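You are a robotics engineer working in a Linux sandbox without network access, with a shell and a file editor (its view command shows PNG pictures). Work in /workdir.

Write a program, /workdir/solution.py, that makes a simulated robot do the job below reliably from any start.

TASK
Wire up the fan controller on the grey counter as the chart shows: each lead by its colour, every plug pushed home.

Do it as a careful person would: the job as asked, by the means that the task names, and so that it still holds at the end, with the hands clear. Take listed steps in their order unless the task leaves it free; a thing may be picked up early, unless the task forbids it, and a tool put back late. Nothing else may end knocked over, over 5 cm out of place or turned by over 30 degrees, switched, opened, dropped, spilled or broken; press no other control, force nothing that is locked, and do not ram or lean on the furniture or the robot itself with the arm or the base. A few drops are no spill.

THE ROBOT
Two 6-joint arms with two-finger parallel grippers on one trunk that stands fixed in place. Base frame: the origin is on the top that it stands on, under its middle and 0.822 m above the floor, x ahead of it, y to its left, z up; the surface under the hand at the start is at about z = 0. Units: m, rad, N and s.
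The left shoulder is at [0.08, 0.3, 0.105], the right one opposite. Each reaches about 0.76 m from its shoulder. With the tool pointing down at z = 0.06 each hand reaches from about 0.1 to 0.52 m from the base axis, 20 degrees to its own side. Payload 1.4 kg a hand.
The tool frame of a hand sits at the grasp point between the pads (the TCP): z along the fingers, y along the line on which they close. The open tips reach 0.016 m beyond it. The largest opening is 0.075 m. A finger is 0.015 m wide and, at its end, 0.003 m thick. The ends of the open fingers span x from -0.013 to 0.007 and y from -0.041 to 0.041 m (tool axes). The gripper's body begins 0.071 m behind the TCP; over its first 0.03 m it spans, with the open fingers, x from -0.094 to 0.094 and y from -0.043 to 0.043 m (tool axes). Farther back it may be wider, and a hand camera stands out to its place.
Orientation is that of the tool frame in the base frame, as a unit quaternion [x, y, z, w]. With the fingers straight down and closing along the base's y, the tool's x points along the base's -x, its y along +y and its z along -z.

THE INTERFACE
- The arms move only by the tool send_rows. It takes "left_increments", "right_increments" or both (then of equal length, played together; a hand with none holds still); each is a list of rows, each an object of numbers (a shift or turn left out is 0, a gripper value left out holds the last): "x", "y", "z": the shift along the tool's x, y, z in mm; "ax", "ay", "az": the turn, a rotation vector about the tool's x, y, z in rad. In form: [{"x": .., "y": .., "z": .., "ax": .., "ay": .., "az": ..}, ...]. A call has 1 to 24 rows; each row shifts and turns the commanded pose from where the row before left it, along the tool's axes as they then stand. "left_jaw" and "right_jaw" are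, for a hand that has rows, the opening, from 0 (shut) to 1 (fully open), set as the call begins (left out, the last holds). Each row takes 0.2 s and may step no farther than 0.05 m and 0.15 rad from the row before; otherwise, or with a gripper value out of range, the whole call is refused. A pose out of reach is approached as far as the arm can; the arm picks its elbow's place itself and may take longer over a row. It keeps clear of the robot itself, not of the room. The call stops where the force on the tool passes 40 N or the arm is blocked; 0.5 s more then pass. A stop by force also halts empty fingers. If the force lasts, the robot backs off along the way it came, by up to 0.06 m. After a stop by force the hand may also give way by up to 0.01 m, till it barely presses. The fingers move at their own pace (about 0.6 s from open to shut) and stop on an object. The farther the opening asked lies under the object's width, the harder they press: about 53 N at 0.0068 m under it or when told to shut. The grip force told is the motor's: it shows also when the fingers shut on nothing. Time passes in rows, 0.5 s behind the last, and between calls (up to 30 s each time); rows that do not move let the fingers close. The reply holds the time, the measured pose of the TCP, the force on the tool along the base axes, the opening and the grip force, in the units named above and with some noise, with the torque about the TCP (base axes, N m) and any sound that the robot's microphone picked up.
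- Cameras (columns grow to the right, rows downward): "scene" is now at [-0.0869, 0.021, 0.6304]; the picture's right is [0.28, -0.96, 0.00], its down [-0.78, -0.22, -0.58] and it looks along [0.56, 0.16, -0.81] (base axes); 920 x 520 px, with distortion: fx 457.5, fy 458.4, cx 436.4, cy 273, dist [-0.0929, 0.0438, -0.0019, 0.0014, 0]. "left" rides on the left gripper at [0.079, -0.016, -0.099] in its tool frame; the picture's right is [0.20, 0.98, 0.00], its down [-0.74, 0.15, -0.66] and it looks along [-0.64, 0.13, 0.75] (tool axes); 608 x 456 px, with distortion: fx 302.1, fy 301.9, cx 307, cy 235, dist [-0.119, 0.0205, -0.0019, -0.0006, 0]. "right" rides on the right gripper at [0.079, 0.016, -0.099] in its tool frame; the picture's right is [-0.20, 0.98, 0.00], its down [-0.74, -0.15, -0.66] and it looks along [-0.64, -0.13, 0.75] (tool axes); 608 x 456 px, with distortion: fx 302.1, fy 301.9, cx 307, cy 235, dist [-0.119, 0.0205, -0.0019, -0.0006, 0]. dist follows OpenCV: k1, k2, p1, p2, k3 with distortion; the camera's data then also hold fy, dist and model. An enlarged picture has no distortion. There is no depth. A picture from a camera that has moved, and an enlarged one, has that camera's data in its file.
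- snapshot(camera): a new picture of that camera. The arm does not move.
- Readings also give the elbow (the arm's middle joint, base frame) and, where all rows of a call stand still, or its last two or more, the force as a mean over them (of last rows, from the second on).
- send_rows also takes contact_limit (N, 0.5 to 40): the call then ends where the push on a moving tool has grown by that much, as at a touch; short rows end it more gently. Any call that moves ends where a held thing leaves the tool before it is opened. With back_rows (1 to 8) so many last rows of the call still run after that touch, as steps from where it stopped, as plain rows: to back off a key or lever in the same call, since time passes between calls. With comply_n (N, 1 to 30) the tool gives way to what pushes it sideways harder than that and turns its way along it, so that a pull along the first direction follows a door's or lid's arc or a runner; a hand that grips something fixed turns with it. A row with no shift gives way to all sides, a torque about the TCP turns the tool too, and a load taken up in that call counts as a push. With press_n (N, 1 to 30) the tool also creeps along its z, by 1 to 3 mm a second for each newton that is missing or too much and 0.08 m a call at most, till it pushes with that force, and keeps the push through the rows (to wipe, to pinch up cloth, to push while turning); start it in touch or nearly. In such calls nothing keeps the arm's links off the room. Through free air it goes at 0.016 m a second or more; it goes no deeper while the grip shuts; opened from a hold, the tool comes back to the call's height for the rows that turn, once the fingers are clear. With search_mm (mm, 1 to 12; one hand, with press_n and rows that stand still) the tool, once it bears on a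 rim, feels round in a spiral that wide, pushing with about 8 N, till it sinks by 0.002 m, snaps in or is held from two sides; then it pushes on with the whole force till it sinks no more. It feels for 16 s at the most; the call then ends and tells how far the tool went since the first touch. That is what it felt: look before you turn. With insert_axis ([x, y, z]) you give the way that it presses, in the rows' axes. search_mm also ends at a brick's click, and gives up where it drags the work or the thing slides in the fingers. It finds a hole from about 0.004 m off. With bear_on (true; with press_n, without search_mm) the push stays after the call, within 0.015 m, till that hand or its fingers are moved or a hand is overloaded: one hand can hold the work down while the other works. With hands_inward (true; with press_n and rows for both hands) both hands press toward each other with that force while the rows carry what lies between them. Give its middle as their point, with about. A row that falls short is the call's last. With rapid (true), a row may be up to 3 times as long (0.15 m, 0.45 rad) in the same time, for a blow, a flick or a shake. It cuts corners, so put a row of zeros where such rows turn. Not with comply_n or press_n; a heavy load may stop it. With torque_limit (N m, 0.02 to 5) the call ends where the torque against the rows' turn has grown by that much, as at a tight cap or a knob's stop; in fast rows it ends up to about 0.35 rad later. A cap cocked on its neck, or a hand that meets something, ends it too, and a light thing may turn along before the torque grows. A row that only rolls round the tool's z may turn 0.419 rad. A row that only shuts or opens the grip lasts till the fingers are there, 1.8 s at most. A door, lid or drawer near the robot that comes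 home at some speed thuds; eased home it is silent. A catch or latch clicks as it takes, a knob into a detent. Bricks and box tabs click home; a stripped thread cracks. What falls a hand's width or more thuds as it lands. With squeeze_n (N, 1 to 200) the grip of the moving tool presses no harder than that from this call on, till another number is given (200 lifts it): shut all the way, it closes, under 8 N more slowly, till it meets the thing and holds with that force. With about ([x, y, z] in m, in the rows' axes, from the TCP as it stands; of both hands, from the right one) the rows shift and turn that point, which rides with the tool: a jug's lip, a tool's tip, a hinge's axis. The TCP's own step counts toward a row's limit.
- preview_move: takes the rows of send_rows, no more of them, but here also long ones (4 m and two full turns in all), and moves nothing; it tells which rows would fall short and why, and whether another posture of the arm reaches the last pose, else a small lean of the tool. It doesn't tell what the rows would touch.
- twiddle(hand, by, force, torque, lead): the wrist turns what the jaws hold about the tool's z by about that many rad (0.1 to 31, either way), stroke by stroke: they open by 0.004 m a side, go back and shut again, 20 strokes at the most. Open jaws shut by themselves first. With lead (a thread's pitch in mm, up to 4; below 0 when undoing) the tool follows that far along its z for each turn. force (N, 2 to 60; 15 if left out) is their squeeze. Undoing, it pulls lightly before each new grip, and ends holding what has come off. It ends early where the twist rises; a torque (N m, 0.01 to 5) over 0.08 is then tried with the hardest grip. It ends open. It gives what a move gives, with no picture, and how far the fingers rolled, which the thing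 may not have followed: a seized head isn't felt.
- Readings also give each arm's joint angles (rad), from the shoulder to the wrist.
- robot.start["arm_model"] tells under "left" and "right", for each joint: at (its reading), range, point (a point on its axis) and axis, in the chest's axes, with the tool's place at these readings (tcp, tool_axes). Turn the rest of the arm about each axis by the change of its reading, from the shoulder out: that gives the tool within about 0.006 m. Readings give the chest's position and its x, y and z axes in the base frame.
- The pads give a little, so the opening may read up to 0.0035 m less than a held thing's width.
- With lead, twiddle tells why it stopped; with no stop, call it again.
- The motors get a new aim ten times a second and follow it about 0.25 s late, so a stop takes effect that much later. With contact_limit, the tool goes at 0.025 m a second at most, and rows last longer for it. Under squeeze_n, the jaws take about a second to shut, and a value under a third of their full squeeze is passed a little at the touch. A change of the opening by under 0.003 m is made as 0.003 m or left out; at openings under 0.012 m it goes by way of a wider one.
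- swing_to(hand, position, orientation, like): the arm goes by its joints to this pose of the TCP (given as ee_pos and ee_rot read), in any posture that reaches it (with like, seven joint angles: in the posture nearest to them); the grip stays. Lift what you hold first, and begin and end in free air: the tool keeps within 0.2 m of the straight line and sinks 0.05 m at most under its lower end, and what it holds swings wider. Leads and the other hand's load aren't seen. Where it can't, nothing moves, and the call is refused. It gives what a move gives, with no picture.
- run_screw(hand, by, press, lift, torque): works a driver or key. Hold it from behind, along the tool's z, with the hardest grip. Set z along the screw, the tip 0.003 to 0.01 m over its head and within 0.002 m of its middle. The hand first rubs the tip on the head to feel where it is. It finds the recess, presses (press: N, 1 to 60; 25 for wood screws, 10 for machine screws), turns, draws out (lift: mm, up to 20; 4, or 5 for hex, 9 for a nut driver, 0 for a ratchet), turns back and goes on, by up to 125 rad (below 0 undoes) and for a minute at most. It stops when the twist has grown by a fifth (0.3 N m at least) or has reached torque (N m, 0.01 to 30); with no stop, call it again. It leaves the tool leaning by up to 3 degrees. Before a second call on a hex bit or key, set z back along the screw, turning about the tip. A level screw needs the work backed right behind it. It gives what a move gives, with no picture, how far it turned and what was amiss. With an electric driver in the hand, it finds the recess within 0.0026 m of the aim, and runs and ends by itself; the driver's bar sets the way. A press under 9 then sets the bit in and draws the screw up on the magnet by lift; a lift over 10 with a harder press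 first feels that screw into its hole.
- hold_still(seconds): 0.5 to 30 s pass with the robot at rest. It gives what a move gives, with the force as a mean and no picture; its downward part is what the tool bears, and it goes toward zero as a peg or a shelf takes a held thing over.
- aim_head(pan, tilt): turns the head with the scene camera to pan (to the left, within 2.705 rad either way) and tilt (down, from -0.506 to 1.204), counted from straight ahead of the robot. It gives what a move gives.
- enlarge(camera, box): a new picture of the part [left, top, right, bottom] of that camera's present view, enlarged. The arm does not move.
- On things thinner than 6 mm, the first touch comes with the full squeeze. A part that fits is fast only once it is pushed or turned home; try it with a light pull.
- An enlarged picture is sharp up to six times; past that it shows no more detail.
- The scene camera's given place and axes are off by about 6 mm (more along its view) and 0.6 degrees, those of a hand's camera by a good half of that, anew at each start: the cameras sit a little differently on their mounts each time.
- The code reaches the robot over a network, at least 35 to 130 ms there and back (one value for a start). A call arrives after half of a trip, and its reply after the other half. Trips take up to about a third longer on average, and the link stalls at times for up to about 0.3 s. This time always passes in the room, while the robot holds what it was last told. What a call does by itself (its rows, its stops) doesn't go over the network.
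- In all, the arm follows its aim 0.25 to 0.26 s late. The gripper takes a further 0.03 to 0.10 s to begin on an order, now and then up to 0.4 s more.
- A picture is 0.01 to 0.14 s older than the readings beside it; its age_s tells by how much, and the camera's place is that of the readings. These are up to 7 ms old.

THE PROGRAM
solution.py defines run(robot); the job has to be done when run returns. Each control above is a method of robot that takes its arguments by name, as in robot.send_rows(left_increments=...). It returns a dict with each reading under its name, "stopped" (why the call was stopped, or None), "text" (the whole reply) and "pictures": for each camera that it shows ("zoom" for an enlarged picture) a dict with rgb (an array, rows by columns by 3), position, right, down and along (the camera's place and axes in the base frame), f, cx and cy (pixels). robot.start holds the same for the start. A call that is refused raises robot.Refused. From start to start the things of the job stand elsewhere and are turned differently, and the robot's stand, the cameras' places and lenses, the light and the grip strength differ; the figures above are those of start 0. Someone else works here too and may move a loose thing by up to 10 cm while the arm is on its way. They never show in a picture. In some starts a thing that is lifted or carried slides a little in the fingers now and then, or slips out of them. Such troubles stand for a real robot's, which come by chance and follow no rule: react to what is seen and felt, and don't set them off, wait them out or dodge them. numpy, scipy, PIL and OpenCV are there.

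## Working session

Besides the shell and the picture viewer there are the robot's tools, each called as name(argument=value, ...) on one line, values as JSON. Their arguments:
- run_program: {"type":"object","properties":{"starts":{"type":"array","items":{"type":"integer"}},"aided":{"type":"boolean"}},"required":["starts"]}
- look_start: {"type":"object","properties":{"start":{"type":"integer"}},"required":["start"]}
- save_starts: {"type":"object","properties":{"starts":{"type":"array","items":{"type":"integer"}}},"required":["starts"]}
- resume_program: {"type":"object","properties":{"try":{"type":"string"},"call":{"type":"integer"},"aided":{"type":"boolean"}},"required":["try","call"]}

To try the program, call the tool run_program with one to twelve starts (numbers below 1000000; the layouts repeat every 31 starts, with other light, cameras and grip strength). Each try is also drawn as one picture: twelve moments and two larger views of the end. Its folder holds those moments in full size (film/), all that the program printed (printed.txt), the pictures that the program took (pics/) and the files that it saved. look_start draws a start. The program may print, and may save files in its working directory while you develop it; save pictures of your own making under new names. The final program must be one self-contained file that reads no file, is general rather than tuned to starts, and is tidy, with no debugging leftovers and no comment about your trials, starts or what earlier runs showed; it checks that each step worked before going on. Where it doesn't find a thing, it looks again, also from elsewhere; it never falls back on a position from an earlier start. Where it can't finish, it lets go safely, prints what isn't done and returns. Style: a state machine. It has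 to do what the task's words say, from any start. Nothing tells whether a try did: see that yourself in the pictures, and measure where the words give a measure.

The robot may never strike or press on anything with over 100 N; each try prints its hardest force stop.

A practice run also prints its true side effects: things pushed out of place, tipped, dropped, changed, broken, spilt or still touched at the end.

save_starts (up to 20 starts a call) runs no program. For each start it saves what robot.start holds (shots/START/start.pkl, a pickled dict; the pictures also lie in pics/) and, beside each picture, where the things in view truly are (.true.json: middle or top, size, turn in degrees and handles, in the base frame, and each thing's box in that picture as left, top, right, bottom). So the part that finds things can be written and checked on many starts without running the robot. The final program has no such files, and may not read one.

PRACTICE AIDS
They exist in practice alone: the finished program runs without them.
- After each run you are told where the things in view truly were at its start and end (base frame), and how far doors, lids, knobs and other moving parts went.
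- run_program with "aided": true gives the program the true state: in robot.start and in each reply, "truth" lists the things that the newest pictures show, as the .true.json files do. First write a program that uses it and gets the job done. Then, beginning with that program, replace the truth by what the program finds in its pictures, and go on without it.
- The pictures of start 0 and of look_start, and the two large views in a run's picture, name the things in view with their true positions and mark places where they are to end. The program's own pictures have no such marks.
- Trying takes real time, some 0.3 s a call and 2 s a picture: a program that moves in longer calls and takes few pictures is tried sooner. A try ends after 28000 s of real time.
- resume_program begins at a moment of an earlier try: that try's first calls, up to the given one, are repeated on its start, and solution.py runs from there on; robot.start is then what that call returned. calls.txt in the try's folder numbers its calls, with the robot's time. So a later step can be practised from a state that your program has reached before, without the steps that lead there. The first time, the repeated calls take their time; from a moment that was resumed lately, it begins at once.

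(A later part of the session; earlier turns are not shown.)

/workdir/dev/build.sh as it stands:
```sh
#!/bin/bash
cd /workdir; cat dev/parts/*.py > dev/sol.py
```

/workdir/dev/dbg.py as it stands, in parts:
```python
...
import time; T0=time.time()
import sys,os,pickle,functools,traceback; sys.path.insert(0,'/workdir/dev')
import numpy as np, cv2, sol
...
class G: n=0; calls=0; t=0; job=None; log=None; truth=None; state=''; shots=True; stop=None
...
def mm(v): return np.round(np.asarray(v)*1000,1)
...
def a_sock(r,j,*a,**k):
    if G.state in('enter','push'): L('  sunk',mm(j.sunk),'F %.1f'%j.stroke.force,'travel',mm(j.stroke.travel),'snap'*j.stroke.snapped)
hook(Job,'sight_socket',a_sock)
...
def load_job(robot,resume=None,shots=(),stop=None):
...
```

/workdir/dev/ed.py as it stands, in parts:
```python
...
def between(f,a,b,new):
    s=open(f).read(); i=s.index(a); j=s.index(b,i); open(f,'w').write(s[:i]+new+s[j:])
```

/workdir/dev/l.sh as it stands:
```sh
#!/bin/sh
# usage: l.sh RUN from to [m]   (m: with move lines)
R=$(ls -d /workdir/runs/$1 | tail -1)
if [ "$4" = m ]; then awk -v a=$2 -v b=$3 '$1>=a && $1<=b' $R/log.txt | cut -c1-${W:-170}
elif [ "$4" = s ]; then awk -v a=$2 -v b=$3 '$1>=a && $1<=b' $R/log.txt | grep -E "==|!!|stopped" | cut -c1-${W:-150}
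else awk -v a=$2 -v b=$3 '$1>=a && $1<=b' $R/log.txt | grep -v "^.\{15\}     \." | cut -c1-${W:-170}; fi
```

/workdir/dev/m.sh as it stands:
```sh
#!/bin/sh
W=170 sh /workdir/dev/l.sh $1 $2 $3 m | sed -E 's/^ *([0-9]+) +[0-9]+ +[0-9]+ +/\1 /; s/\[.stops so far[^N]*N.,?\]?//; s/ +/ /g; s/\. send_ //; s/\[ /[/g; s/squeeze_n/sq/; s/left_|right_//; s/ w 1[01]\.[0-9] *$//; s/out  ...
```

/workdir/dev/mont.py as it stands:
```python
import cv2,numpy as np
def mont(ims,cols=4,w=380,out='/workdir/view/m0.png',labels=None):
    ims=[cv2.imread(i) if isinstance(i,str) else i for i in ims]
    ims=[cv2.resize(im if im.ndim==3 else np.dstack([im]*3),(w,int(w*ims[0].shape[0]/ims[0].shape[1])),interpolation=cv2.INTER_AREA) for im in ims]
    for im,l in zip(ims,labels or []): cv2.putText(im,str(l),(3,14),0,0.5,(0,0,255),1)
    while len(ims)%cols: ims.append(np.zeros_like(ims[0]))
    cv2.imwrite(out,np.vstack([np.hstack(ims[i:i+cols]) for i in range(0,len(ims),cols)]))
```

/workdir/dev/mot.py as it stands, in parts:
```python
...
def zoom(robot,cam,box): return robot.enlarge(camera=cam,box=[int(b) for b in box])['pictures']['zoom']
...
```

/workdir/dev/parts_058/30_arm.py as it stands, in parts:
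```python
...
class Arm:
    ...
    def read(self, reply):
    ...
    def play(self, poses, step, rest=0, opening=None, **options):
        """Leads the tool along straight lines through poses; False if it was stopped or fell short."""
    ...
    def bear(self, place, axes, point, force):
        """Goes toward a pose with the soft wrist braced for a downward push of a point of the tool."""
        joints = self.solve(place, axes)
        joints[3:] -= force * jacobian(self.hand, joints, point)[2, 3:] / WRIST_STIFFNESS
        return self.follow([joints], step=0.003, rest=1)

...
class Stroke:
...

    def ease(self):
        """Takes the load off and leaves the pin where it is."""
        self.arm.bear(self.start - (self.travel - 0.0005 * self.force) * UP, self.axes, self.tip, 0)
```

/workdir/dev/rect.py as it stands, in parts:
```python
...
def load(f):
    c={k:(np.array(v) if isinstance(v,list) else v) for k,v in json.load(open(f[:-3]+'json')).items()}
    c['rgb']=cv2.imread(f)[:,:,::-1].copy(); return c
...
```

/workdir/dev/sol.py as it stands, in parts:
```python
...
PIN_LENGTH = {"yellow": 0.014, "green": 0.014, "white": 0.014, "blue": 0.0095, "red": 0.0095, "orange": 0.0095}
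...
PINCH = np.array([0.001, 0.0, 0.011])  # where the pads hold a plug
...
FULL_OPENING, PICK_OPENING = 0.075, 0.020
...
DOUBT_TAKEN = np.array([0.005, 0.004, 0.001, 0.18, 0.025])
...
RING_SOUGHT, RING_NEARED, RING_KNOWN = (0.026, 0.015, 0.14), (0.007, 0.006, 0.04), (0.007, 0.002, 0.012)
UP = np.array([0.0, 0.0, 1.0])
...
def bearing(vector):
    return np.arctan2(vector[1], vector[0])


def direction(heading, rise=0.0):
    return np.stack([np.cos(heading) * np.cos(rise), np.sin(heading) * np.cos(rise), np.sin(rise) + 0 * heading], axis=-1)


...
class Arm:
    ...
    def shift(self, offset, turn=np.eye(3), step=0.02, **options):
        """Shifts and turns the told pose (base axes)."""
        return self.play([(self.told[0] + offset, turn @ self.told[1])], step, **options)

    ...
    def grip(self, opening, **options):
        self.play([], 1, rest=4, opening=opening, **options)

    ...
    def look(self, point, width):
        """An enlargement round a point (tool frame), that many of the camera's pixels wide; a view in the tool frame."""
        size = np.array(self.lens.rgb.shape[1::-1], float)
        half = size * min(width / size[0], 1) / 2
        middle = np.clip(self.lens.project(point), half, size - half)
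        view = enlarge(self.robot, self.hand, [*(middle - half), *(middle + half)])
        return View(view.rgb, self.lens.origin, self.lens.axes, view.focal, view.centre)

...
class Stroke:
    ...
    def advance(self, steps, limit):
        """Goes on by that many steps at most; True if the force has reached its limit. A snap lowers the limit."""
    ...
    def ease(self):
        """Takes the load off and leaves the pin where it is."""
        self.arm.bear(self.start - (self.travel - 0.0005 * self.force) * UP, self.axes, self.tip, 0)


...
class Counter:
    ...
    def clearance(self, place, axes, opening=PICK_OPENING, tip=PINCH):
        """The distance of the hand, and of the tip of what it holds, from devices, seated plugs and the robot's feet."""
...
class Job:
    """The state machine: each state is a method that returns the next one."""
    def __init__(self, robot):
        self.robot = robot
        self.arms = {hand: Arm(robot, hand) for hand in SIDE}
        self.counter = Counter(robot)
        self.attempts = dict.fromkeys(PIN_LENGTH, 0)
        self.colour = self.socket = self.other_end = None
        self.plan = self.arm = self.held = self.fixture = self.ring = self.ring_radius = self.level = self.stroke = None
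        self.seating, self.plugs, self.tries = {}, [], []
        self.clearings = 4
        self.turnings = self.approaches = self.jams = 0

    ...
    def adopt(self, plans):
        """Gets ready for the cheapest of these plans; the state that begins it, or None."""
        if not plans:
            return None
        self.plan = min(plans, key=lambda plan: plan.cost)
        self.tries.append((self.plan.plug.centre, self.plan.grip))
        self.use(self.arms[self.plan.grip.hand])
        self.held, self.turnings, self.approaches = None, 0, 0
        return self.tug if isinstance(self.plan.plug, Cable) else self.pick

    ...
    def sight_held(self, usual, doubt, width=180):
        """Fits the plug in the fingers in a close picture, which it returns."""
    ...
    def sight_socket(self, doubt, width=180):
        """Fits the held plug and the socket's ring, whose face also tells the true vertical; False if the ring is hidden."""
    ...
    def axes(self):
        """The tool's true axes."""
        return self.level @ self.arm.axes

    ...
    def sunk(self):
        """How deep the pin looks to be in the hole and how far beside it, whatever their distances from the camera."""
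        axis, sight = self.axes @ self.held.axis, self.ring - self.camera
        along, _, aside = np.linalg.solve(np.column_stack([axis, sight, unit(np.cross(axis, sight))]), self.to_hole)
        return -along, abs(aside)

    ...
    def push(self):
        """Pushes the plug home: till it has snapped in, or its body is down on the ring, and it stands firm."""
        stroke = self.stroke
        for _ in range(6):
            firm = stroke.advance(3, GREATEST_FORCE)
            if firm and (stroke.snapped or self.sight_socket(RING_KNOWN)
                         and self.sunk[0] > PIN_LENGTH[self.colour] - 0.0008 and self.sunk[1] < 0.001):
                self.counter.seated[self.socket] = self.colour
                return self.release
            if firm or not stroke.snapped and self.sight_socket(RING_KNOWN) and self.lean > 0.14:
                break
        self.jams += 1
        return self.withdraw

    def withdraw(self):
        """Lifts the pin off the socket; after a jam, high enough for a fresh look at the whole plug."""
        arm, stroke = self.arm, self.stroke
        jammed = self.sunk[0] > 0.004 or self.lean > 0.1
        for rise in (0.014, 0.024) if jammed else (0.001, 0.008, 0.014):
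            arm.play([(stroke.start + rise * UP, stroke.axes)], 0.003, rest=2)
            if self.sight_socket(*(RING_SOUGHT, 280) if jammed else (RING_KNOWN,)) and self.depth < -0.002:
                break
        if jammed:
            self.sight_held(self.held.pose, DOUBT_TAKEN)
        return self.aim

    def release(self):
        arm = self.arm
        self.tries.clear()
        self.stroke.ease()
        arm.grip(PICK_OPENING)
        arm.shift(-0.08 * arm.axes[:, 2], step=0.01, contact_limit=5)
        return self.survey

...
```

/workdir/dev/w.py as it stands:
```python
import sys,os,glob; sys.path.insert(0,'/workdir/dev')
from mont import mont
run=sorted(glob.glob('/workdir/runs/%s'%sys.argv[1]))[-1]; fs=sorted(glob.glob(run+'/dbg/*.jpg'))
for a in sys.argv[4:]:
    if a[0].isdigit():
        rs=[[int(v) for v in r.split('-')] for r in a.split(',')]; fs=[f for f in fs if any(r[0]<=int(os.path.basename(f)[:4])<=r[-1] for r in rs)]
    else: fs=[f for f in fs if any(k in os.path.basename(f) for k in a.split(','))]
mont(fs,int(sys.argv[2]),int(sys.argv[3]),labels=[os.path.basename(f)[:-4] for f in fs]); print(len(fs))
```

```bash
cd /workdir && sh dev/m.sh 058_start95 800 835 | cut -c1-170; cat > dev/probe.py <<'E'
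import sys; sys.path.insert(0,'/workdir/dev')
import dbg,sol
from dbg import *
def tr(j):
    return [(t['name'],mm(t.get('middle',t.get('top')))) for t in (G.truth or []) if j.colour in t['name'] and 'plug' in t['name']]
def release(j):
    arm=j.arm
    def rep(tag):
        s=j.sight_socket(RING_KNOWN); print(tag,s,mm(j.sunk),'F',round(arm.force[2]-j.stroke.resting,1),'z',mm(arm.place[2]),tr(j))
    rep('load'); j.stroke.ease(); rep('ease')
    for k in range(4):
        arm.shift(0.002*UP,rest=2); rep('up%d'%k)
    return None
sol.Job.release=release
def run(robot):
    job=dbg.load_job(robot,('058_start95',816)); job.clearings=0
    job.run()
E
cp dev/probe.py solution.py
```

```text
800 l 4 p [326.1 317.3 51.9] F [-0.2 1.9 -1. ]
800 lead [11.9 5.4]
801 l 4 p [326. 314.3 56.1] F [0.3 2.4 -1.4]
801 lead [15.5 4.8]
802 l 3 p [325.7 311.7 56.2] F [-0.1 2.4 0.4]
802 lead [18.1 6.1]
803 l 3 p [325.8 308.2 57.9] F [-0.9 3.4 0.9]
803 lead [18.2 6.7]
804 l 2 p [325.9 306.9 58.5] F [0.4 4. 0.6]
804 lead [17.3 7.4]
805 l 4 {'sq': 200, 'jaw': 0.0} p [325.9 306.8 58.5] F [-1.7 3.5 -1.2]
806 l 1 p [325.8 310.2 60.1] F [-1.2 1.1 -0.3]
807 l 4 p [327. 307.7 94. ] F [0. 0.9 -2.3]
808 held 1.11 [24.1 -8. 0.4] [24.9 0.9 -27.8]
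808 == stand green controller MEAT left
808 == carry green controller MEAT left
809 l 20 p [322.5 235.8 120.7] F [0. -0.4 -0.3]
810 l 6 p [319.9 235.3 110.6] F [0.7 0.6 -0.3]
811 held 0.86 [23.8 -8.1 0.3] [25.6 0.5 -27.5]
811 held 0.86 [24.3 -9.1 0.4] [26.3 0.4 -27.2]
811 ring 0.94 moved [-1.1 -1.1 -2.3] to_hole [3.8 -4.4 -24.2] plug [0.5 -2.4]
812 held 0.99 [23.5 -7.8 0.3] [26.1 0.8 -27.3]
812 == aim green controller MEAT left
813 l 8 p [324.1 234.1 94.3] F [0.8 -0.1 1.2]
814 held 1.03 [23.5 -7.8 0.4] [26.1 0.7 -26.8]
814 ring 0.91 moved [1.8 0.4 -1. ] to_hole [1.1 -1. -9.5] plug [-0.1 -0.2]
815 l 7 p [325.3 232.4 87.8] F [0.7 0.4 1.4]
816 held 1.00 [23.5 -7.7 0.3] [25.7 0.8 -27. ]
816 ring 0.90 moved [-0.2 -1. -0. ] to_hole [-0.3 -0.3 -3. ] plug [-0.3 -0.2]
816 == enter green controller MEAT left
817 l 3 p [325. 232.8 84.7] F [-0.6 0. 0.5]
818 l 2 p [325.3 232.5 82.9] F [-0.4 0.8 0.9]
819 l 2 p [326.5 232.2 81.4] F [-0.4 -0.6 1.5]
820 l 2 p [326.6 232.4 80. ] F [-1.5 0.6 3.5]
821 l 2 p [326.6 232.6 77.9] F [-2.4 0.1 7.5]
822 held 1.00 [23.5 -7.6 0.3] [25.9 0.7 -27.2]
822 ring 0.69 moved [0.4 0.7 -0.7] to_hole [-1.6 0.1 6. ] plug [-0.8 -0.2]
822 sunk [4.8 0.1] F 6.1 travel 12.0 
823 l 6 p [326.1 233.3 75.3] F [1. 0.1 3.5]
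824 l 3 p [326.2 232.5 74.6] F [-1.1 0.4 7. ]
825 l 4 p [325.7 232.8 73.2] F [-3. 0.2 11.7]
826 l 4 p [325.5 232.9 72. ] F [-2.3 -0.2 14.3]
827 held 0.91 [23.4 -7.7 0.3] [26.3 0.6 -27.4]
827 ring 0.54 moved [-0.9 0.4 -1. ] to_hole [-1.1 0.1 10.9] plug [-0.3 -0.4]
827 sunk [10.2 0. ] F 12.9 travel 20.0 
827 == push green controller MEAT left
828 l 3 p [325. 233.4 69.9] F [-2.4 -0.7 15.6]
829 l 3 p [324.4 233.7 68. ] F [-1.9 -0.1 15.3] w 10.0 ['heard: snap']
830 l 2 p [324.8 234.1 66.9] F [-1.1 -0.1 17.5]
830 == release green controller MEAT left
831 l 11 p [326.9 232.6 69.7] F [-1.4 0.7 1. ]
832 l 4 {'jaw': 0.267} p [326.8 232.6 69.7] F [-1. -1. 0.9] w 19.9 
833 l 8 {'contact_limit': 5} p [297. 241.8 141.7] F [0.1 -0.3 -0.3] w 19.9 
834 == survey green controller MEAT left
835 l 18 p [108. 680. 242.1] F [-0.5 -1.3 -1.2] w 19.9 
```

resume_program(try="058_start95", call=816, aided=true)

```text
start 95: the program crashed; ended at 1099 s after 15 calls; force stops 0; side effects: green lead a is still touched; green lead is still touched; picture: runs/060_start95/film.png
truly, at the start (base frame, m): yellow lead middle [0.354, 0.481, 0.002]; yellow plug middle [0.385, 0.352, 0.006], turned -157.0 degrees; yellow plug middle [0.425, 0.369, 0.006], turned 23.0 degrees; green lead middle [0.23, -0.13, 0.002]; green plug middle [0.227, 0.003, 0.006], turned 172.0 degrees; green plug middle [0.27, -0.003, 0.006], turned -8.0 degrees; white lead middle [0.375, -0.201, 0.004]; white plug middle [0.401, -0.07, 0.006], turned -37.0 degrees; white plug middle [0.441, -0.085, 0.006], turned -17.0 degrees; blue lead middle [0.204, 0.493, 0.002]; blue plug middle [0.236, 0.366, 0.006], turned -176.0 degrees; red lead middle [0.229, 0.216, 0.002]; red plug middle [0.178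, 0.095, 0.006], turned 166.0 degrees; red plug middle [0.22, 0.085, 0.006], turned 131.0 degrees; orange lead middle [0.384, -0.181, 0.004]; orange plug middle [0.301, -0.082, 0.006], turned 24.0 degrees
truly, at the end (base frame, m): yellow lead middle [0.354, 0.481, 0.002]; yellow plug middle [0.385, 0.352, 0.006], turned -157.0 degrees; yellow plug middle [0.425, 0.369, 0.006], turned 23.0 degrees; green lead middle [0.295, 0.191, 0.036]; green plug middle [0.336, 0.23, 0.052], turned -37.0 degrees; green plug middle [0.292, 0.037, 0.006], turned -2.0 degrees; white lead middle [0.416, 0.246, 0.061]; white plug middle [0.337, 0.18, 0.052], turned -17.0 degrees; white plug middle [0.52, 0.25, 0.052], turned -30.0 degrees; blue lead middle [0.456, 0.145, 0.061]; blue plug middle [0.519, 0.12, 0.054], turned 125.0 degrees; blue plug middle [0.337, 0.131, 0.055], turned 167.0 degrees; red lead middle [0.459, 0.07, 0.078]; red plug middle [0.52, -0.012, 0.054], turned -125.0 degrees; red plug middle [0.337, 0.08, 0.054], turned 162.0 degrees; orange lead middle [0.354, -0.02, 0.003]
Traceback (most recent call last):
  File "solution.py", line 17, in run
    job.run()
    ~~~~~~~^^
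  File "/workdir/dev/sol.py", line 1159, in run
    state = state()
  File "solution.py", line 10, in release
    rep('load'); j.stroke.ease(); rep('ease')
    ~~~^^^^^^^^
  File "solution.py", line 9, in rep
    s=j.sight_socket(RING_KNOWN); print(tag,s,mm(j.sunk),'F',round(arm.force[2]-j.stroke.resting,1),'z',mm(arm.place[2]),tr(j))
                                                                                                                         ~~^^^
  File "solution.py", line 5, in tr
    return [(t['name'],mm(t.get('middle',t.get('top')))) for t in (G.truth or []) if j.colour in t['name'] and 'plug' in t['name']]
                       ~~^^^^^^^^^^^^^^^^^^^^^^^^^^^^^^
  File "/workdir/dev/dbg.py", line 9, in mm
    def mm(v): return np.round(np.asarray(v)*1000,1)
                               ~~~~~~~~~~~~~^~~~~
TypeError: unsupported operand type(s) for *: 'NoneType' and 'int'
```

```bash
cd /workdir && python - <<'E'
import json,glob
d=json.load(open(glob.glob('shots/0/pics/*scene*.true.json')[0]))
print(str(d)[:600])
E
cat > dev/probe.py <<'E'
import sys; sys.path.insert(0,'/workdir/dev')
import dbg,sol
from dbg import *
def tr(j):
    return [str({k:v for k,v in t.items() if k not in('box','size','name')})[:70] for t in (G.truth or []) if j.colour in t['name'] and 'plug' in t['name']]
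def release(j):
    arm=j.arm
    def rep(tag):
        try: s=j.sight_socket(RING_KNOWN)
        except Setback: s=None; arm.look(PINCH,200)
        print(tag,s,mm(j.sunk),'F',round(arm.force[2]-j.stroke.resting,1),'z',mm(arm.place[2]),tr(j))
    rep('load'); j.stroke.ease(); rep('ease')
    arm.grip(PICK_OPENING); rep('open')
    j.robot.hold_still(seconds=3); rep('3s')
    arm.shift(-0.08 * arm.axes[:, 2], step=0.01, contact_limit=5); rep('back')
    return None
sol.Job.release=release
def run(robot):
    job=dbg.load_job(robot,('058_start95',816)); job.clearings=0
    job.run()
E
cp dev/probe.py solution.py
```

```text
{'time_s': 0.0, 'things': [{'name': 'yellow lead', 'centre': [0.345, 0.491, 0.002], 'corners': [[0.4, 0.396, 0.006], [0.332, 0.584, 0.002], [0.297, 0.571, 0.002], [0.358, 0.382, 0.006]], 'top_z': 0.006, 'box': [197, 214, 309, 242]}, {'name': 'yellow plug', 'centre': [0.366, 0.359, 0.006], 'size': [0.012, 0.012, 0.052], 'yaw': -162.0, 'tilt': 90, 'foot_top_z': [0.0, 0.012], 'box': [305, 230, 335, 236]}, {'name': 'yellow plug', 'centre': [0.408, 0.373, 0.006], 'size': [0.012, 0.012, 0.052], 'yaw': 18.0, 'tilt': 90, 'foot_top_z': [0.0, 0.012], 'box': [309, 211, 336, 219]}, {'name': 'green lead', 
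```

resume_program(try="058_start95", call=816, aided=true)

```text
start 95: the program ran to its end; ended at 1112 s after 23 calls; force stops 0; side effects: none; picture: runs/061_start95/film.png
truly, at the start (base frame, m): yellow lead middle [0.354, 0.481, 0.002]; yellow plug middle [0.385, 0.352, 0.006], turned -157.0 degrees; yellow plug middle [0.425, 0.369, 0.006], turned 23.0 degrees; green lead middle [0.23, -0.13, 0.002]; green plug middle [0.227, 0.003, 0.006], turned 172.0 degrees; green plug middle [0.27, -0.003, 0.006], turned -8.0 degrees; white lead middle [0.375, -0.201, 0.004]; white plug middle [0.401, -0.07, 0.006], turned -37.0 degrees; white plug middle [0.441, -0.085, 0.006], turned -17.0 degrees; blue lead middle [0.204, 0.493, 0.002]; blue plug middle [0.236, 0.366, 0.006], turned -176.0 degrees; red lead middle [0.229, 0.216, 0.002]; red plug middle [0.178, 0.095, 0.006], turned 166.0 degrees; red plug middle [0.22, 0.085, 0.006], turned 131.0 degrees; orange lead middle [0.384, -0.181, 0.004]; orange plug middle [0.301, -0.082, 0.006], turned 24.0 degrees
truly, at the end (base frame, m): yellow lead middle [0.354, 0.481, 0.002]; yellow plug middle [0.385, 0.352, 0.006], turned -157.0 degrees; yellow plug middle [0.425, 0.369, 0.006], turned 23.0 degrees; green lead middle [0.295, 0.192, 0.037]; green plug middle [0.337, 0.23, 0.055], turned -36.0 degrees; green plug middle [0.292, 0.037, 0.006], turned -2.0 degrees; white lead middle [0.416, 0.246, 0.061]; white plug middle [0.337, 0.18, 0.052], turned -18.0 degrees; white plug middle [0.52, 0.25, 0.052], turned -30.0 degrees; blue lead middle [0.456, 0.145, 0.061]; blue plug middle [0.519, 0.12, 0.054], turned 125.0 degrees; blue plug middle [0.337, 0.131, 0.055], turned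 167.0 degrees; red lead middle [0.459, 0.07, 0.078]; red plug middle [0.52, -0.012, 0.054], turned -125.0 degrees; red plug middle [0.337, 0.08, 0.054], turned 162.0 degrees; orange lead middle [0.354, -0.02, 0.003]
load True [12.1  0. ] F 16.9 z 67.1 ["{'centre': [0.336, 0.23, 0.054], 'yaw': -37.0, 'tilt': 2, 'foot_top_z'", "{'centre': [0.292, 0.037, 0.006], 'yaw': -2.0, 'tilt': 87, 'foot_top_z"]
ease True [12.   0.1] F -0.2 z 70.9 ["{'centre': [0.337, 0.23, 0.054], 'yaw': -37.0, 'tilt': 1, 'foot_top_z'", "{'centre': [0.292, 0.037, 0.006], 'yaw': -2.0, 'tilt': 87, 'foot_top_z"]
open None [11.8  0.2] F -1.3 z 71.0 ["{'centre': [0.337, 0.229, 0.055], 'yaw': -37.0, 'tilt': 2, 'foot_top_z", "{'centre': [0.292, 0.037, 0.006], 'yaw': -2.0, 'tilt': 87, 'foot_top_z"]
3s None [11.8  0.2] F -1.3 z 71.0 ["{'centre': [0.337, 0.23, 0.055], 'yaw': -37.0, 'tilt': 1, 'foot_top_z'", "{'centre': [0.292, 0.037, 0.006], 'yaw': -2.0, 'tilt': 87, 'foot_top_z"]
back None [-30.6   3.3] F -3.0 z 142.5 ["{'centre': [0.337, 0.23, 0.055], 'yaw': -36.0, 'tilt': 1, 'foot_top_z'", "{'centre': [0.292, 0.037, 0.006], 'yaw': -2.0, 'tilt': 87, 'foot_top_z"]
```

```bash
cd /workdir && cat > dev/probe.py <<'E'
import sys; sys.path.insert(0,'/workdir/dev')
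import dbg,sol
from dbg import *
def tr(j):
    return [t['centre'] for t in (G.truth or []) if j.colour in t['name'] and 'plug' in t['name']][:1]
def release(j):
    arm=j.arm
    def rep(tag):
        try: s=j.sight_socket(RING_KNOWN)
        except Setback: s=None; arm.look(PINCH,200)
        print(tag,s,mm(j.sunk),'F',round(arm.force[2]-j.stroke.resting,1),'z',mm(arm.place[2]),tr(j))
    rep('load')
    for k in range(3): j.robot.hold_still(seconds=1); rep('hold')
    for k in range(4): j.stroke.advance(1,27); rep('more')
    j.stroke.ease(); rep('ease')
    arm.grip(PICK_OPENING); rep('open')
    arm.shift(-0.08 * arm.axes[:, 2], step=0.01, contact_limit=5); rep('back')
    return None
sol.Job.release=release
def run(robot):
    job=dbg.load_job(robot,('058_start95',816)); job.clearings=0
    job.run()
E
cp dev/probe.py solution.py
```

```text
(no output)
```

resume_program(try="058_start95", call=816, aided=true)

```text
start 95: the program ran to its end; ended at 1121 s after 34 calls; force stops 0; side effects: none; picture: runs/062_start95/film.png
truly, at the start (base frame, m): yellow lead middle [0.354, 0.481, 0.002]; yellow plug middle [0.385, 0.352, 0.006], turned -157.0 degrees; yellow plug middle [0.425, 0.369, 0.006], turned 23.0 degrees; green lead middle [0.23, -0.13, 0.002]; green plug middle [0.227, 0.003, 0.006], turned 172.0 degrees; green plug middle [0.27, -0.003, 0.006], turned -8.0 degrees; white lead middle [0.375, -0.201, 0.004]; white plug middle [0.401, -0.07, 0.006], turned -37.0 degrees; white plug middle [0.441, -0.085, 0.006], turned -17.0 degrees; blue lead middle [0.204, 0.493, 0.002]; blue plug middle [0.236, 0.366, 0.006], turned -176.0 degrees; red lead middle [0.229, 0.216, 0.002]; red plug middle [0.178, 0.095, 0.006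], turned 166.0 degrees; red plug middle [0.22, 0.085, 0.006], turned 131.0 degrees; orange lead middle [0.384, -0.181, 0.004]; orange plug middle [0.301, -0.082, 0.006], turned 24.0 degrees
truly, at the end (base frame, m): yellow lead middle [0.354, 0.481, 0.002]; yellow plug middle [0.385, 0.352, 0.006], turned -157.0 degrees; yellow plug middle [0.425, 0.369, 0.006], turned 23.0 degrees; green lead middle [0.295, 0.192, 0.037]; green plug middle [0.337, 0.23, 0.055], turned -37.0 degrees; green plug middle [0.292, 0.037, 0.006], turned -2.0 degrees; white lead middle [0.417, 0.246, 0.061]; white plug middle [0.337, 0.18, 0.052], turned -18.0 degrees; white plug middle [0.52, 0.25, 0.052], turned -30.0 degrees; blue lead middle [0.456, 0.145, 0.061]; blue plug middle [0.519, 0.12, 0.054], turned 125.0 degrees; blue plug middle [0.337, 0.131, 0.055], turned 167.0 degrees; red lead middle [0.459, 0.07, 0.078]; red plug middle [0.52, -0.012, 0.054], turned -125.0 degrees; red plug middle [0.337, 0.08, 0.054], turned 162.0 degrees; orange lead middle [0.354, -0.02, 0.003]
load True [13.8  0. ] F 15.5 z 68.8 [[0.337, 0.23, 0.053]]
hold True [13.8  0. ] F 15.5 z 68.8 [[0.337, 0.23, 0.053]]
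hold True [13.8  0. ] F 15.5 z 68.8 [[0.337, 0.23, 0.053]]
hold True [13.8  0. ] F 15.5 z 68.8 [[0.337, 0.23, 0.053]]
more True [13.9  0. ] F 16.4 z 67.0 [[0.336, 0.23, 0.053]]
more True [13.9  0. ] F 20.4 z 65.5 [[0.336, 0.23, 0.053]]
more True [14.  0.] F 20.9 z 63.6 [[0.336, 0.23, 0.053]]
more True [14.4  0. ] F 24.8 z 63.1 [[0.336, 0.23, 0.053]]
ease False [2.2 2.3] F 9.8 z 70.9 [[0.337, 0.23, 0.054]]
open None [0.9 2.2] F -1.8 z 72.1 [[0.337, 0.229, 0.055]]
back None [-33.3   3. ] F -1.9 z 139.1 [[0.337, 0.23, 0.055]]
```

```bash
cd /workdir && ls runs/062_start95/dbg runs/062_start95/pics | head -40; python - <<'E'
import cv2,glob,numpy as np
fs=sorted(glob.glob('runs/058_start95/dbg/08[0-3]*'))
print(fs)
sel=[f for f in fs if any(k in f for k in('0811','0816','0827'))]+sorted(glob.glob('runs/062_start95/pics/*zoom.png'))[-2:]+[f for f in fs if 'after' in f][:1]
ims=[cv2.resize(cv2.imread(f),(520,390)) for f in sel]
while len(ims)%3: ims.append(ims[0]*0)
cv2.imwrite('view/m0.png',np.vstack([np.hstack(ims[i:i+3]) for i in range(0,len(ims),3)]))
E
```

```text
runs/062_start95/dbg:
0822_held.jpg
0827_held.jpg
0830_held.jpg
0832_held.jpg
0834_held.jpg
0836_held.jpg
0838_held.jpg
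0840_held.jpg
0842_held.jpg
0844_held.jpg
0846_held.jpg

runs/062_start95/pics:
876_zoom.json
876_zoom.png
882_zoom.json
882_zoom.png
887_zoom.json
887_zoom.png
890_zoom.json
890_zoom.png
892_zoom.json
892_zoom.png
894_zoom.json
894_zoom.png
896_zoom.json
896_zoom.png
898_zoom.json
898_zoom.png
900_zoom.json
900_zoom.png
902_zoom.json
902_zoom.png
904_zoom.json
904_zoom.png
906_zoom.json
906_zoom.png
908_zoom.json
908_zoom.png
['runs/058_start95/dbg/0808_held.jpg', 'runs/058_start95/dbg/0811_held.jpg', 'runs/058_start95/dbg/0812_held.jpg', 'runs/058_start95/dbg/0814_held.jpg', 'runs/058_start95/dbg/0816_held.jpg', 'runs/058_start95/dbg/0822_held.jpg', 'runs/058_start95/dbg/0827_held.jpg', 'runs/058_start95/dbg/0834_after_release.jpg', 'runs/058_start95/dbg/0839_scene.jpg']
```

View /workdir/view/m0.png

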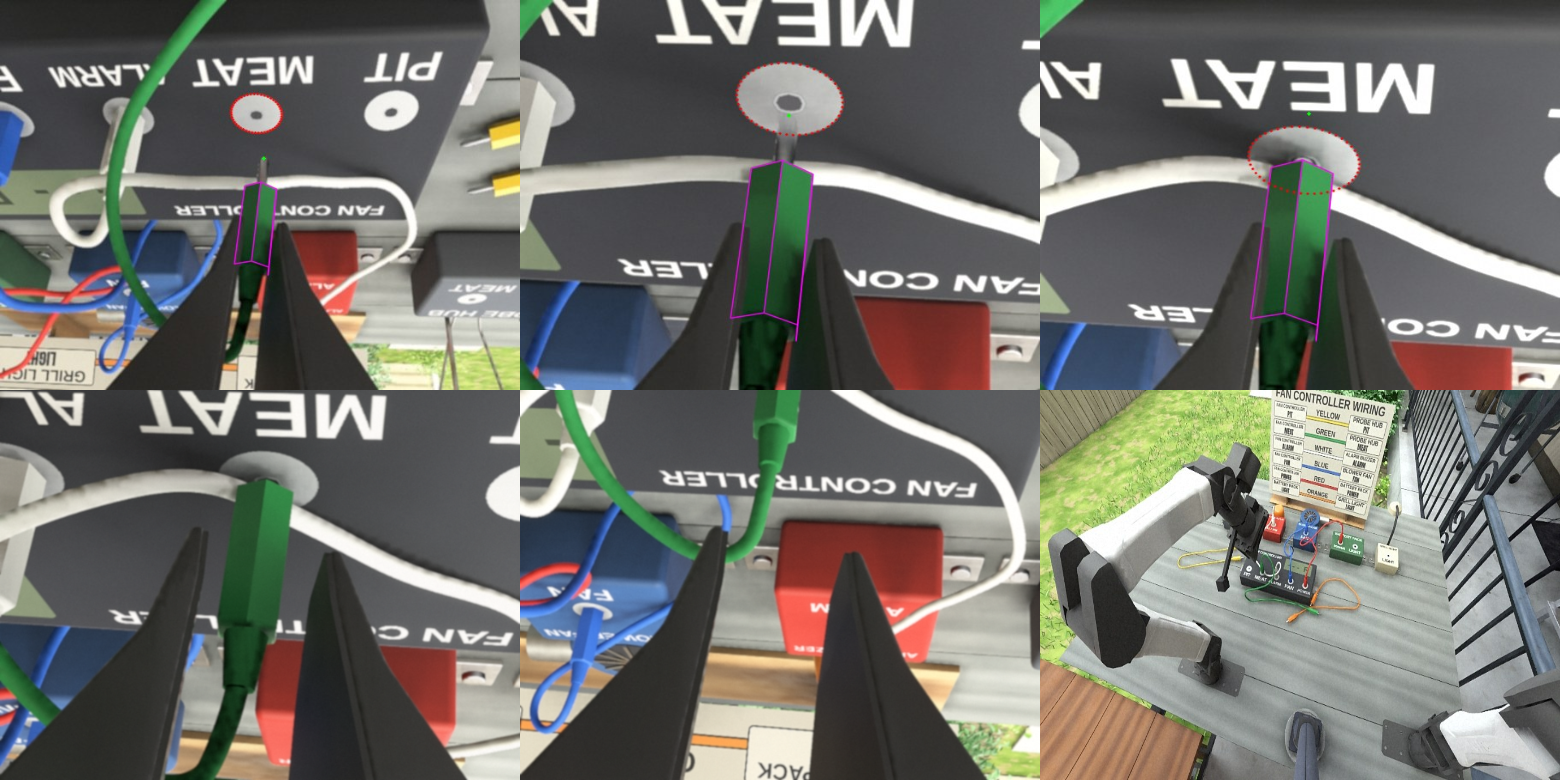

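```bash
cd /workdir && python - <<'E'
import sys; sys.path.insert(0,'dev'); from ed import *
sub(J,'''                self.counter.seated[self.socket] = self.colour
                return self.release
''','''                return self.confirm
''')
sub(J,'''    def withdraw(self):
''','''    def confirm(self):
        """Takes the load off the plug; one that springs back out has a cable caught under it."""
        self.stroke.ease()
        self.ring = self.arm.place + self.axes @ self.held.front
        if self.sight_socket(RING_KNOWN) and self.sunk[0] < PIN_LENGTH[self.colour] - 0.0015 and self.sweeps < 3:
            return self.sweep
        self.counter.seated[self.socket] = self.colour
        return self.release

    def sweep(self):
        """Pulls the plug out again and pushes the cables away from the socket with its pin, farther each time."""
        arm, start, axes = self.arm, self.stroke.start, self.stroke.axes
        self.sweeps += 1
        arm.play([(start + 0.008 * UP, axes)], 0.003, rest=1)
        for turn in np.radians([180, 0, 90, -90]):
            way = direction(bearing(axes[:, 0]) + turn)
            reach = max(reach for reach in np.arange(0, 0.021 + 0.015 * self.sweeps, 0.005) if not reach
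                        or self.counter.clearance(start + reach * way + 0.006 * UP, axes, 0.012) > 0.008)
            if reach > 0.015:
                arm.play([(start + 0.005 * way - 0.001 * UP, axes), (start + reach * way - 0.003 * UP, axes)], 0.005)
                arm.play([(start + 0.004 * UP, axes)], 0.01)
        arm.play([(start + 0.025 * UP, axes)], 0.01)
        self.sight_held(self.held.pose, DOUBT_TAKEN)
        return self.carry

    def withdraw(self):
''')
sub(J,'''        self.stroke.ease()
        arm.grip(PICK_OPENING)
''','''        arm.grip(PICK_OPENING)
''')
sub(J,"self.turnings = self.approaches = self.jams = 0","self.turnings = self.approaches = self.jams = self.sweeps = 0")
sub(J,"self.held, self.turnings, self.approaches = None, 0, 0","self.held, self.turnings, self.approaches, self.sweeps = None, 0, 0, 0")
between(A,'''    def ease(self):''','''ZZZ''' if 0 else '''        self.arm.bear(self.start - (self.travel - 0.0005''','''    def ease(self):
        """Takes the load off and leaves the pin where it is."""
        for _ in range(4):
            self.travel -= max(0.0005 * self.force, 0.001)
            self.arm.bear(self.start - self.travel * UP, self.axes, self.tip, 0)
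            self.force = self.arm.force[2] - self.resting
            if self.force < 1.5:
                break
#CUT''')
s=open(A).read(); s=s[:s.index('#CUT')]; open(A,'w').write(s)
sub(D,"if G.state in('enter','push')","if G.state in('enter','push','confirm')")
E
sh dev/build.sh; tail -12 dev/parts/30_arm.py
cat > dev/probe.py <<'E'
import sys; sys.path.insert(0,'/workdir/dev')
import dbg,sol
from dbg import *
def run(robot):
    job=dbg.load_job(robot,('058_start95',816),stop=lambda j,n:n=='survey'); job.clearings=0
    try: job.run()
    except dbg.Stop: pass
E
cp dev/probe.py solution.py
```

```text
            if self.arm.stopped or self.force > min(limit, HOME_FORCE if self.snapped else limit):
                return True
        return False

    def ease(self):
        """Takes the load off and leaves the pin where it is."""
        for _ in range(4):
            self.travel -= max(0.0005 * self.force, 0.001)
            self.arm.bear(self.start - self.travel * UP, self.axes, self.tip, 0)
            self.force = self.arm.force[2] - self.resting
            if self.force < 1.5:
                break
```

resume_program(try="058_start95", call=816)

```text
start 95: the program ran to its end; ended at 1155 s after 53 calls; force stops 0; side effects: none; picture: runs/063_start95/film.png
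truly, at the start (base frame, m): yellow lead middle [0.354, 0.481, 0.002]; yellow plug middle [0.385, 0.352, 0.006], turned -157.0 degrees; yellow plug middle [0.425, 0.369, 0.006], turned 23.0 degrees; green lead middle [0.23, -0.13, 0.002]; green plug middle [0.227, 0.003, 0.006], turned 172.0 degrees; green plug middle [0.27, -0.003, 0.006], turned -8.0 degrees; white lead middle [0.375, -0.201, 0.004]; white plug middle [0.401, -0.07, 0.006], turned -37.0 degrees; white plug middle [0.441, -0.085, 0.006], turned -17.0 degrees; blue lead middle [0.204, 0.493, 0.002]; blue plug middle [0.236, 0.366, 0.006], turned -176.0 degrees; red lead middle [0.229, 0.216, 0.002]; red plug middle [0.178, 0.095, 0.006], turned 166.0 degrees; red plug middle [0.22, 0.085, 0.006], turned 131.0 degrees; orange lead middle [0.384, -0.181, 0.004]; orange plug middle [0.301, -0.082, 0.006], turned 24.0 degrees
truly, at the end (base frame, m): yellow lead middle [0.354, 0.481, 0.002]; yellow plug middle [0.385, 0.352, 0.006], turned -157.0 degrees; yellow plug middle [0.425, 0.369, 0.006], turned 23.0 degrees; green lead middle [0.291, 0.193, 0.038]; green plug middle [0.337, 0.23, 0.052], turned -37.0 degrees; green plug middle [0.292, 0.037, 0.006], turned -2.0 degrees; white lead middle [0.419, 0.247, 0.063]; white plug middle [0.337, 0.18, 0.052], turned -18.0 degrees; white plug middle [0.52, 0.25, 0.052], turned -30.0 degrees; blue lead middle [0.456, 0.145, 0.061]; blue plug middle [0.519, 0.12, 0.054], turned 125.0 degrees; blue plug middle [0.337, 0.131, 0.055], turned 167.0 degrees; red lead middle [0.459, 0.07, 0.078]; red plug middle [0.52, -0.012, 0.054], turned -125.0 degrees; red plug middle [0.337, 0.08, 0.054], turned 162.0 degrees; orange lead middle [0.354, -0.02,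 0.003]
```

```bash
cd /workdir && sh dev/m.sh 063_start95 816 900 | cut -c1-150; python dev/w.py 063_start95 4 390 held
```

```text
816 == enter green controller MEAT left
817 l 3 p [325.1 232.9 84.7] F [-0.9 -0.5 0.8]
818 l 2 p [325.7 232.5 82.5] F [0. 1. 1.3]
819 l 2 p [326.5 232.5 81.1] F [0.2 0.1 0.6]
820 l 2 p [326.6 232.7 79.7] F [-1. 0.2 3.8]
821 l 2 p [326.4 232.4 77.3] F [0.3 -0.3 3.7]
822 held 0.99 [23.5 -7.7 0.4] [26. 0.6 -27.1]
822 ring 0.65 moved [0. 0.5 -0.1] to_hole [-1.7 0.2 7.2] plug [-0.6 -0. ]
822 sunk [6. 0.] F 2.3 travel 12.0 
823 l 2 p [326.6 232.5 75.8] F [-1. 0.3 5.8]
824 l 2 p [326.3 232.4 74.5] F [-2.7 1.4 9.5]
825 l 7 p [325.6 233.2 73.1] F [-0.6 -0.7 12.2]
826 l 3 p [325.1 233.7 72.5] F [-0.8 0. 13.8]
827 held 0.90 [23.4 -7.6 0.3] [26.2 0.7 -27.2]
827 ring 0.58 moved [-0.6 1.4 -1.7] to_hole [-1. 0.1 10.2] plug [-0.6 -0.4]
827 sunk [9.6 0. ] F 12.4 travel 20.0 
827 == push green controller MEAT left
828 l 3 p [325. 233.7 70.5] F [-0.9 -0.2 15.8]
829 l 3 p [324.4 233.5 68.6] F [-1.5 -0.1 16.5] w 10.0 ['heard: snap']
829 == confirm green controller MEAT left
830 l 11 p [327. 233.3 71.3] F [-1.6 -1. 1.9]
831 held 0.92 [23.4 -7.5 0.3] [26.1 0.7 -27.5]
831 ring 0.54 moved [-1. 0.2 -0.9] to_hole [-1.1 0.2 13.1] plug [-0.6 -0.1]
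831 sunk [12.4 0.1] F 0.5 travel 16.5 snap
831 == sweep green controller MEAT left
832 l 10 p [328.5 231.8 93.8] F [-0.1 1.5 -0.6] w 10.0 ['heard: pop']
833 l 10 p [352.6 226.5 82.9] F [-4. 0.7 7.5]
834 l 4 p [330.9 231.2 91.5] F [0.2 0.3 0. ]
835 l 9 p [295.7 240. 85.6] F [1. -0.4 -0.4]
836 l 4 p [324. 232.8 89.6] F [-0.8 -0.1 -0.7]
837 l 7 p [318.4 208.7 83.8] F [-1.4 0.6 0.9]
838 l 3 p [328.5 232.8 90.5] F [-0.3 -0.8 -0.5]
839 l 9 p [331.8 267.1 83.9] F [-0.3 -0.6 -0.8]
840 l 4 p [327.4 232. 89.9] F [-0.6 0.2 -1.6]
841 l 3 p [329.8 231.5 111.1] F [0.4 0.6 -1. ]
842 held 1.02 [22.6 -7.2 0.4] [32.2 0.6 -27.6]
842 == carry green controller MEAT left
843 l 8 p [321. 234.9 117. ] F [-0.7 0.4 -2.2]
844 l 6 p [319.3 235.5 107.3] F [0.3 0. 0.3]
845 held 0.87 [22.7 -7.3 0.4] [31.7 0.4 -26.2]
845 held 0.87 [23.4 -6.7 0.4] [27.8 0.5 -26.4]
845 ring 0.94 moved [0. -0.8 -1.8] to_hole [3.9 -4.8 -23.2] plug [-0.4 -2.6]
846 held 0.97 [22.6 -7.3 0.4] [32.1 0.6 -27.2]
846 == aim green controller MEAT left
847 l 8 p [323.7 233.1 91.7] F [0.6 0.2 0. ]
848 held 1.03 [22.6 -7.2 0.3] [31.9 0.7 -27.7]
848 ring 0.92 moved [1.2 -0.4 -0.7] to_hole [0.8 -0.7 -8.5] plug [-0.5 -0.1]
849 l 7 p [323.9 232.5 87.1] F [-0.6 0. 1. ]
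850 held 1.02 [22.6 -7. 0.3] [31.7 0.7 -27.4]
850 ring 0.86 moved [0.2 0.1 -0.1] to_hole [0.6 0.1 -4.1] plug [-0.8 -0. ]
850 == enter green controller MEAT left
851 l 3 p [324.2 232.6 82.2] F [-0.6 0.5 0.6]
852 l 2 p [325.6 232.1 80.6] F [0.2 0.1 1.4]
853 l 2 p [326. 232.1 79.1] F [0.2 0.4 1.3]
854 l 2 p [326.1 232.2 77.9] F [-0.9 0.6 5.1]
855 l 2 p [326.3 232.3 75.4] F [-1.3 0.8 2.5]
856 held 0.97 [22.5 -7. 0.3] [31.5 0.8 -27.1]
856 ring 0.79 moved [0.2 -0. -0.3] to_hole [-2.2 0.2 7.1] plug [-1.7 -0. ]
856 sunk [5.9 0.1] F 1.5 travel 13.1 
857 l 2 p [326.1 232.1 73.8] F [-2. 0.7 7.1]
858 l 8 p [325.3 232.7 71.9] F [-1.2 -0.3 8. ]
859 l 3 p [325.1 233.6 71.3] F [-1.6 0.4 12.1]
860 held 0.99 [22.5 -7. 0.3] [31.9 0.7 -27. ]
860 ring 0.73 moved [-0.9 1.4 -1.1] to_hole [-1.5 0.2 10.1] plug [-1.2 -0.1]
860 sunk [9.3 0. ] F 11.1 travel 19.1 
860 == push green controller MEAT left
861 l 4 p [324.3 233.8 69.6] F [-1.2 -0.6 15.2]
862 l 4 p [323.2 235. 67.4] F [0.3 -0.6 15.3]
863 l 2 p [323.8 234.7 65.7] F [0.3 -1.2 13.1] w 10.0 ['heard: snap']
864 l 3 p [323.6 234.3 63.5] F [-1.2 0.4 15.7]
865 l 3 p [323.2 235. 62.6] F [-3.3 1. 20.1]
865 == confirm green controller MEAT left
866 l 15 p [326.4 232.2 67.8] F [1.4 0.2 1.9]
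867 held 1.00 [22.4 -7. 0.3] [32.2 0.6 -27.4]
867 ring 0.69 moved [-1.5 0.2 0.5] to_hole [-1.3 0.2 14.5] plug [-0.7 0. ]
867 sunk [13.9 0. ] F 0.9 travel 19.5 snap
867 == release green controller MEAT left
868 l 4 {'jaw': 0.267} p [326.4 232.4 67.4] F [-1.6 0.2 0.9] w 19.9 
869 l 8 {'contact_limit': 5} p [287.8 245.3 134.9] F [-0.7 -0.2 -0.5] w 19.9 
11
```

View /workdir/view/m0.png

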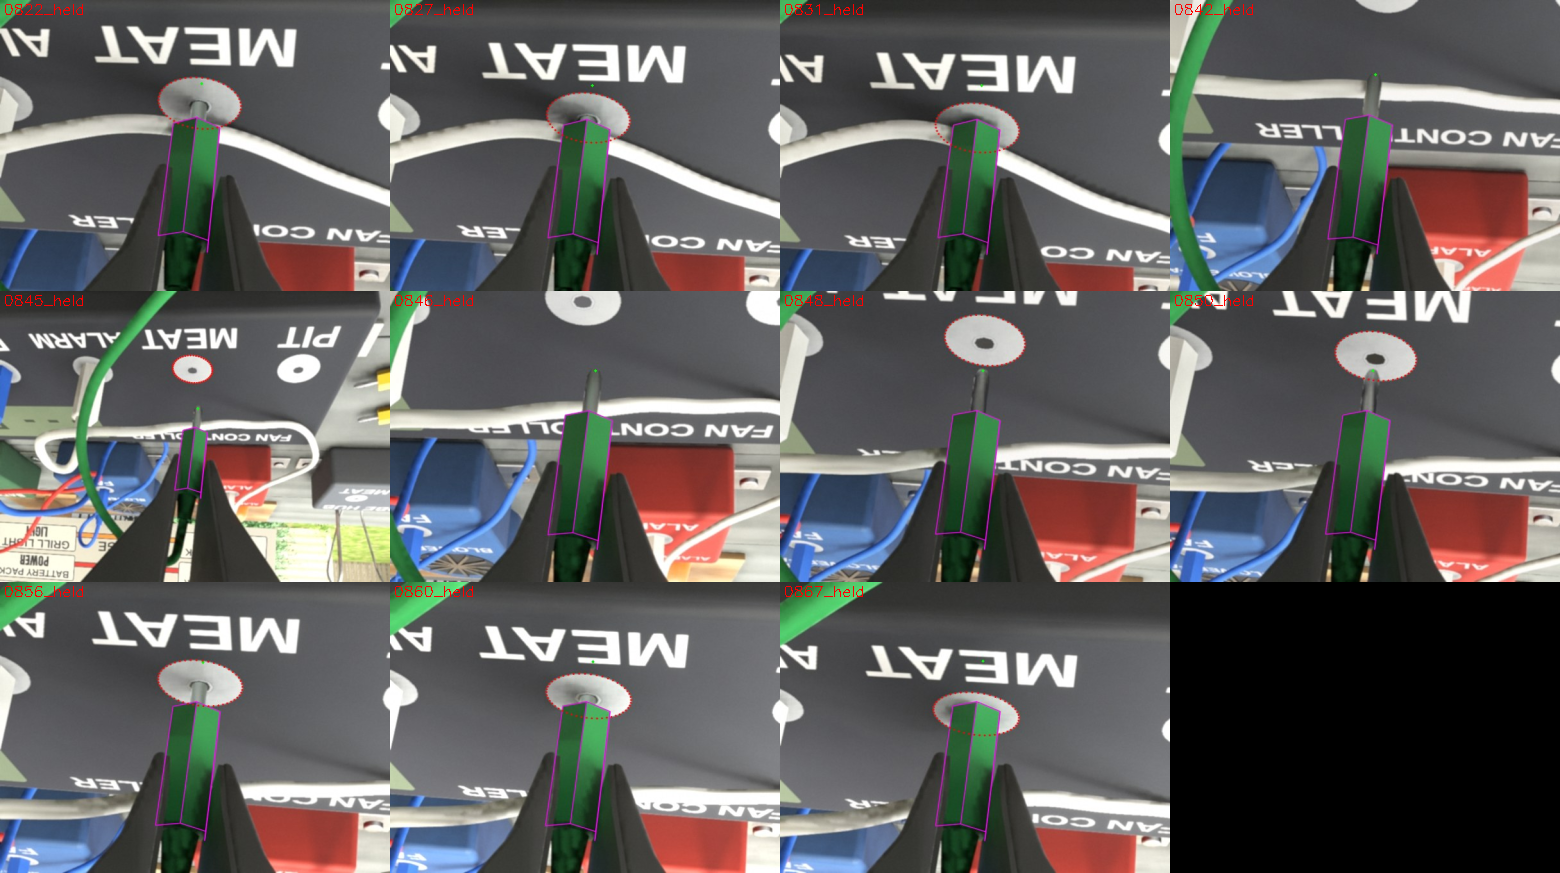

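```bash
cd /workdir && grep -l "pop" runs/05[3-9]*/log.txt | head; grep -h -o "heard: [a-z ,]*" runs/05[3-8]*/log.txt | sort | uniq -c; grep "pop" runs/05[3-8]*/log.txt | cut -c1-190 | head -20
```

```text
runs/053_start1/log.txt
runs/058_start113/log.txt
runs/058_start94/log.txt
      3 heard: pop
      1 heard: pop, pop
    131 heard: snap
      4 heard: thud
runs/053_start1/log.txt:1005 1388 1124      . send_ l 24  p [317.  151.6 142.2] F [1.3 0.7 0.2] w 10.0 ['heard: pop', 'stopped in row 8 (left hand): the force on the tool passed its limit at
runs/058_start113/log.txt: 463  654  594      . send_ r 20  p [218.6   6.3  64.2] F [ 1.5 -0.3  0.6] w 10.1 ['heard: pop, pop']
runs/058_start113/log.txt: 931 1394 1095      . send_ l 14  p [245.3  72.4  56.5] F [1.2 0.4 1.4] w 2.9 ['heard: pop']
runs/058_start94/log.txt:1450 1968 1535      . send_ r 5  p [ 526.3 -113.8  108.3] F [-2.7 -1.7 -0.9] w 10.1 ['heard: pop']
```

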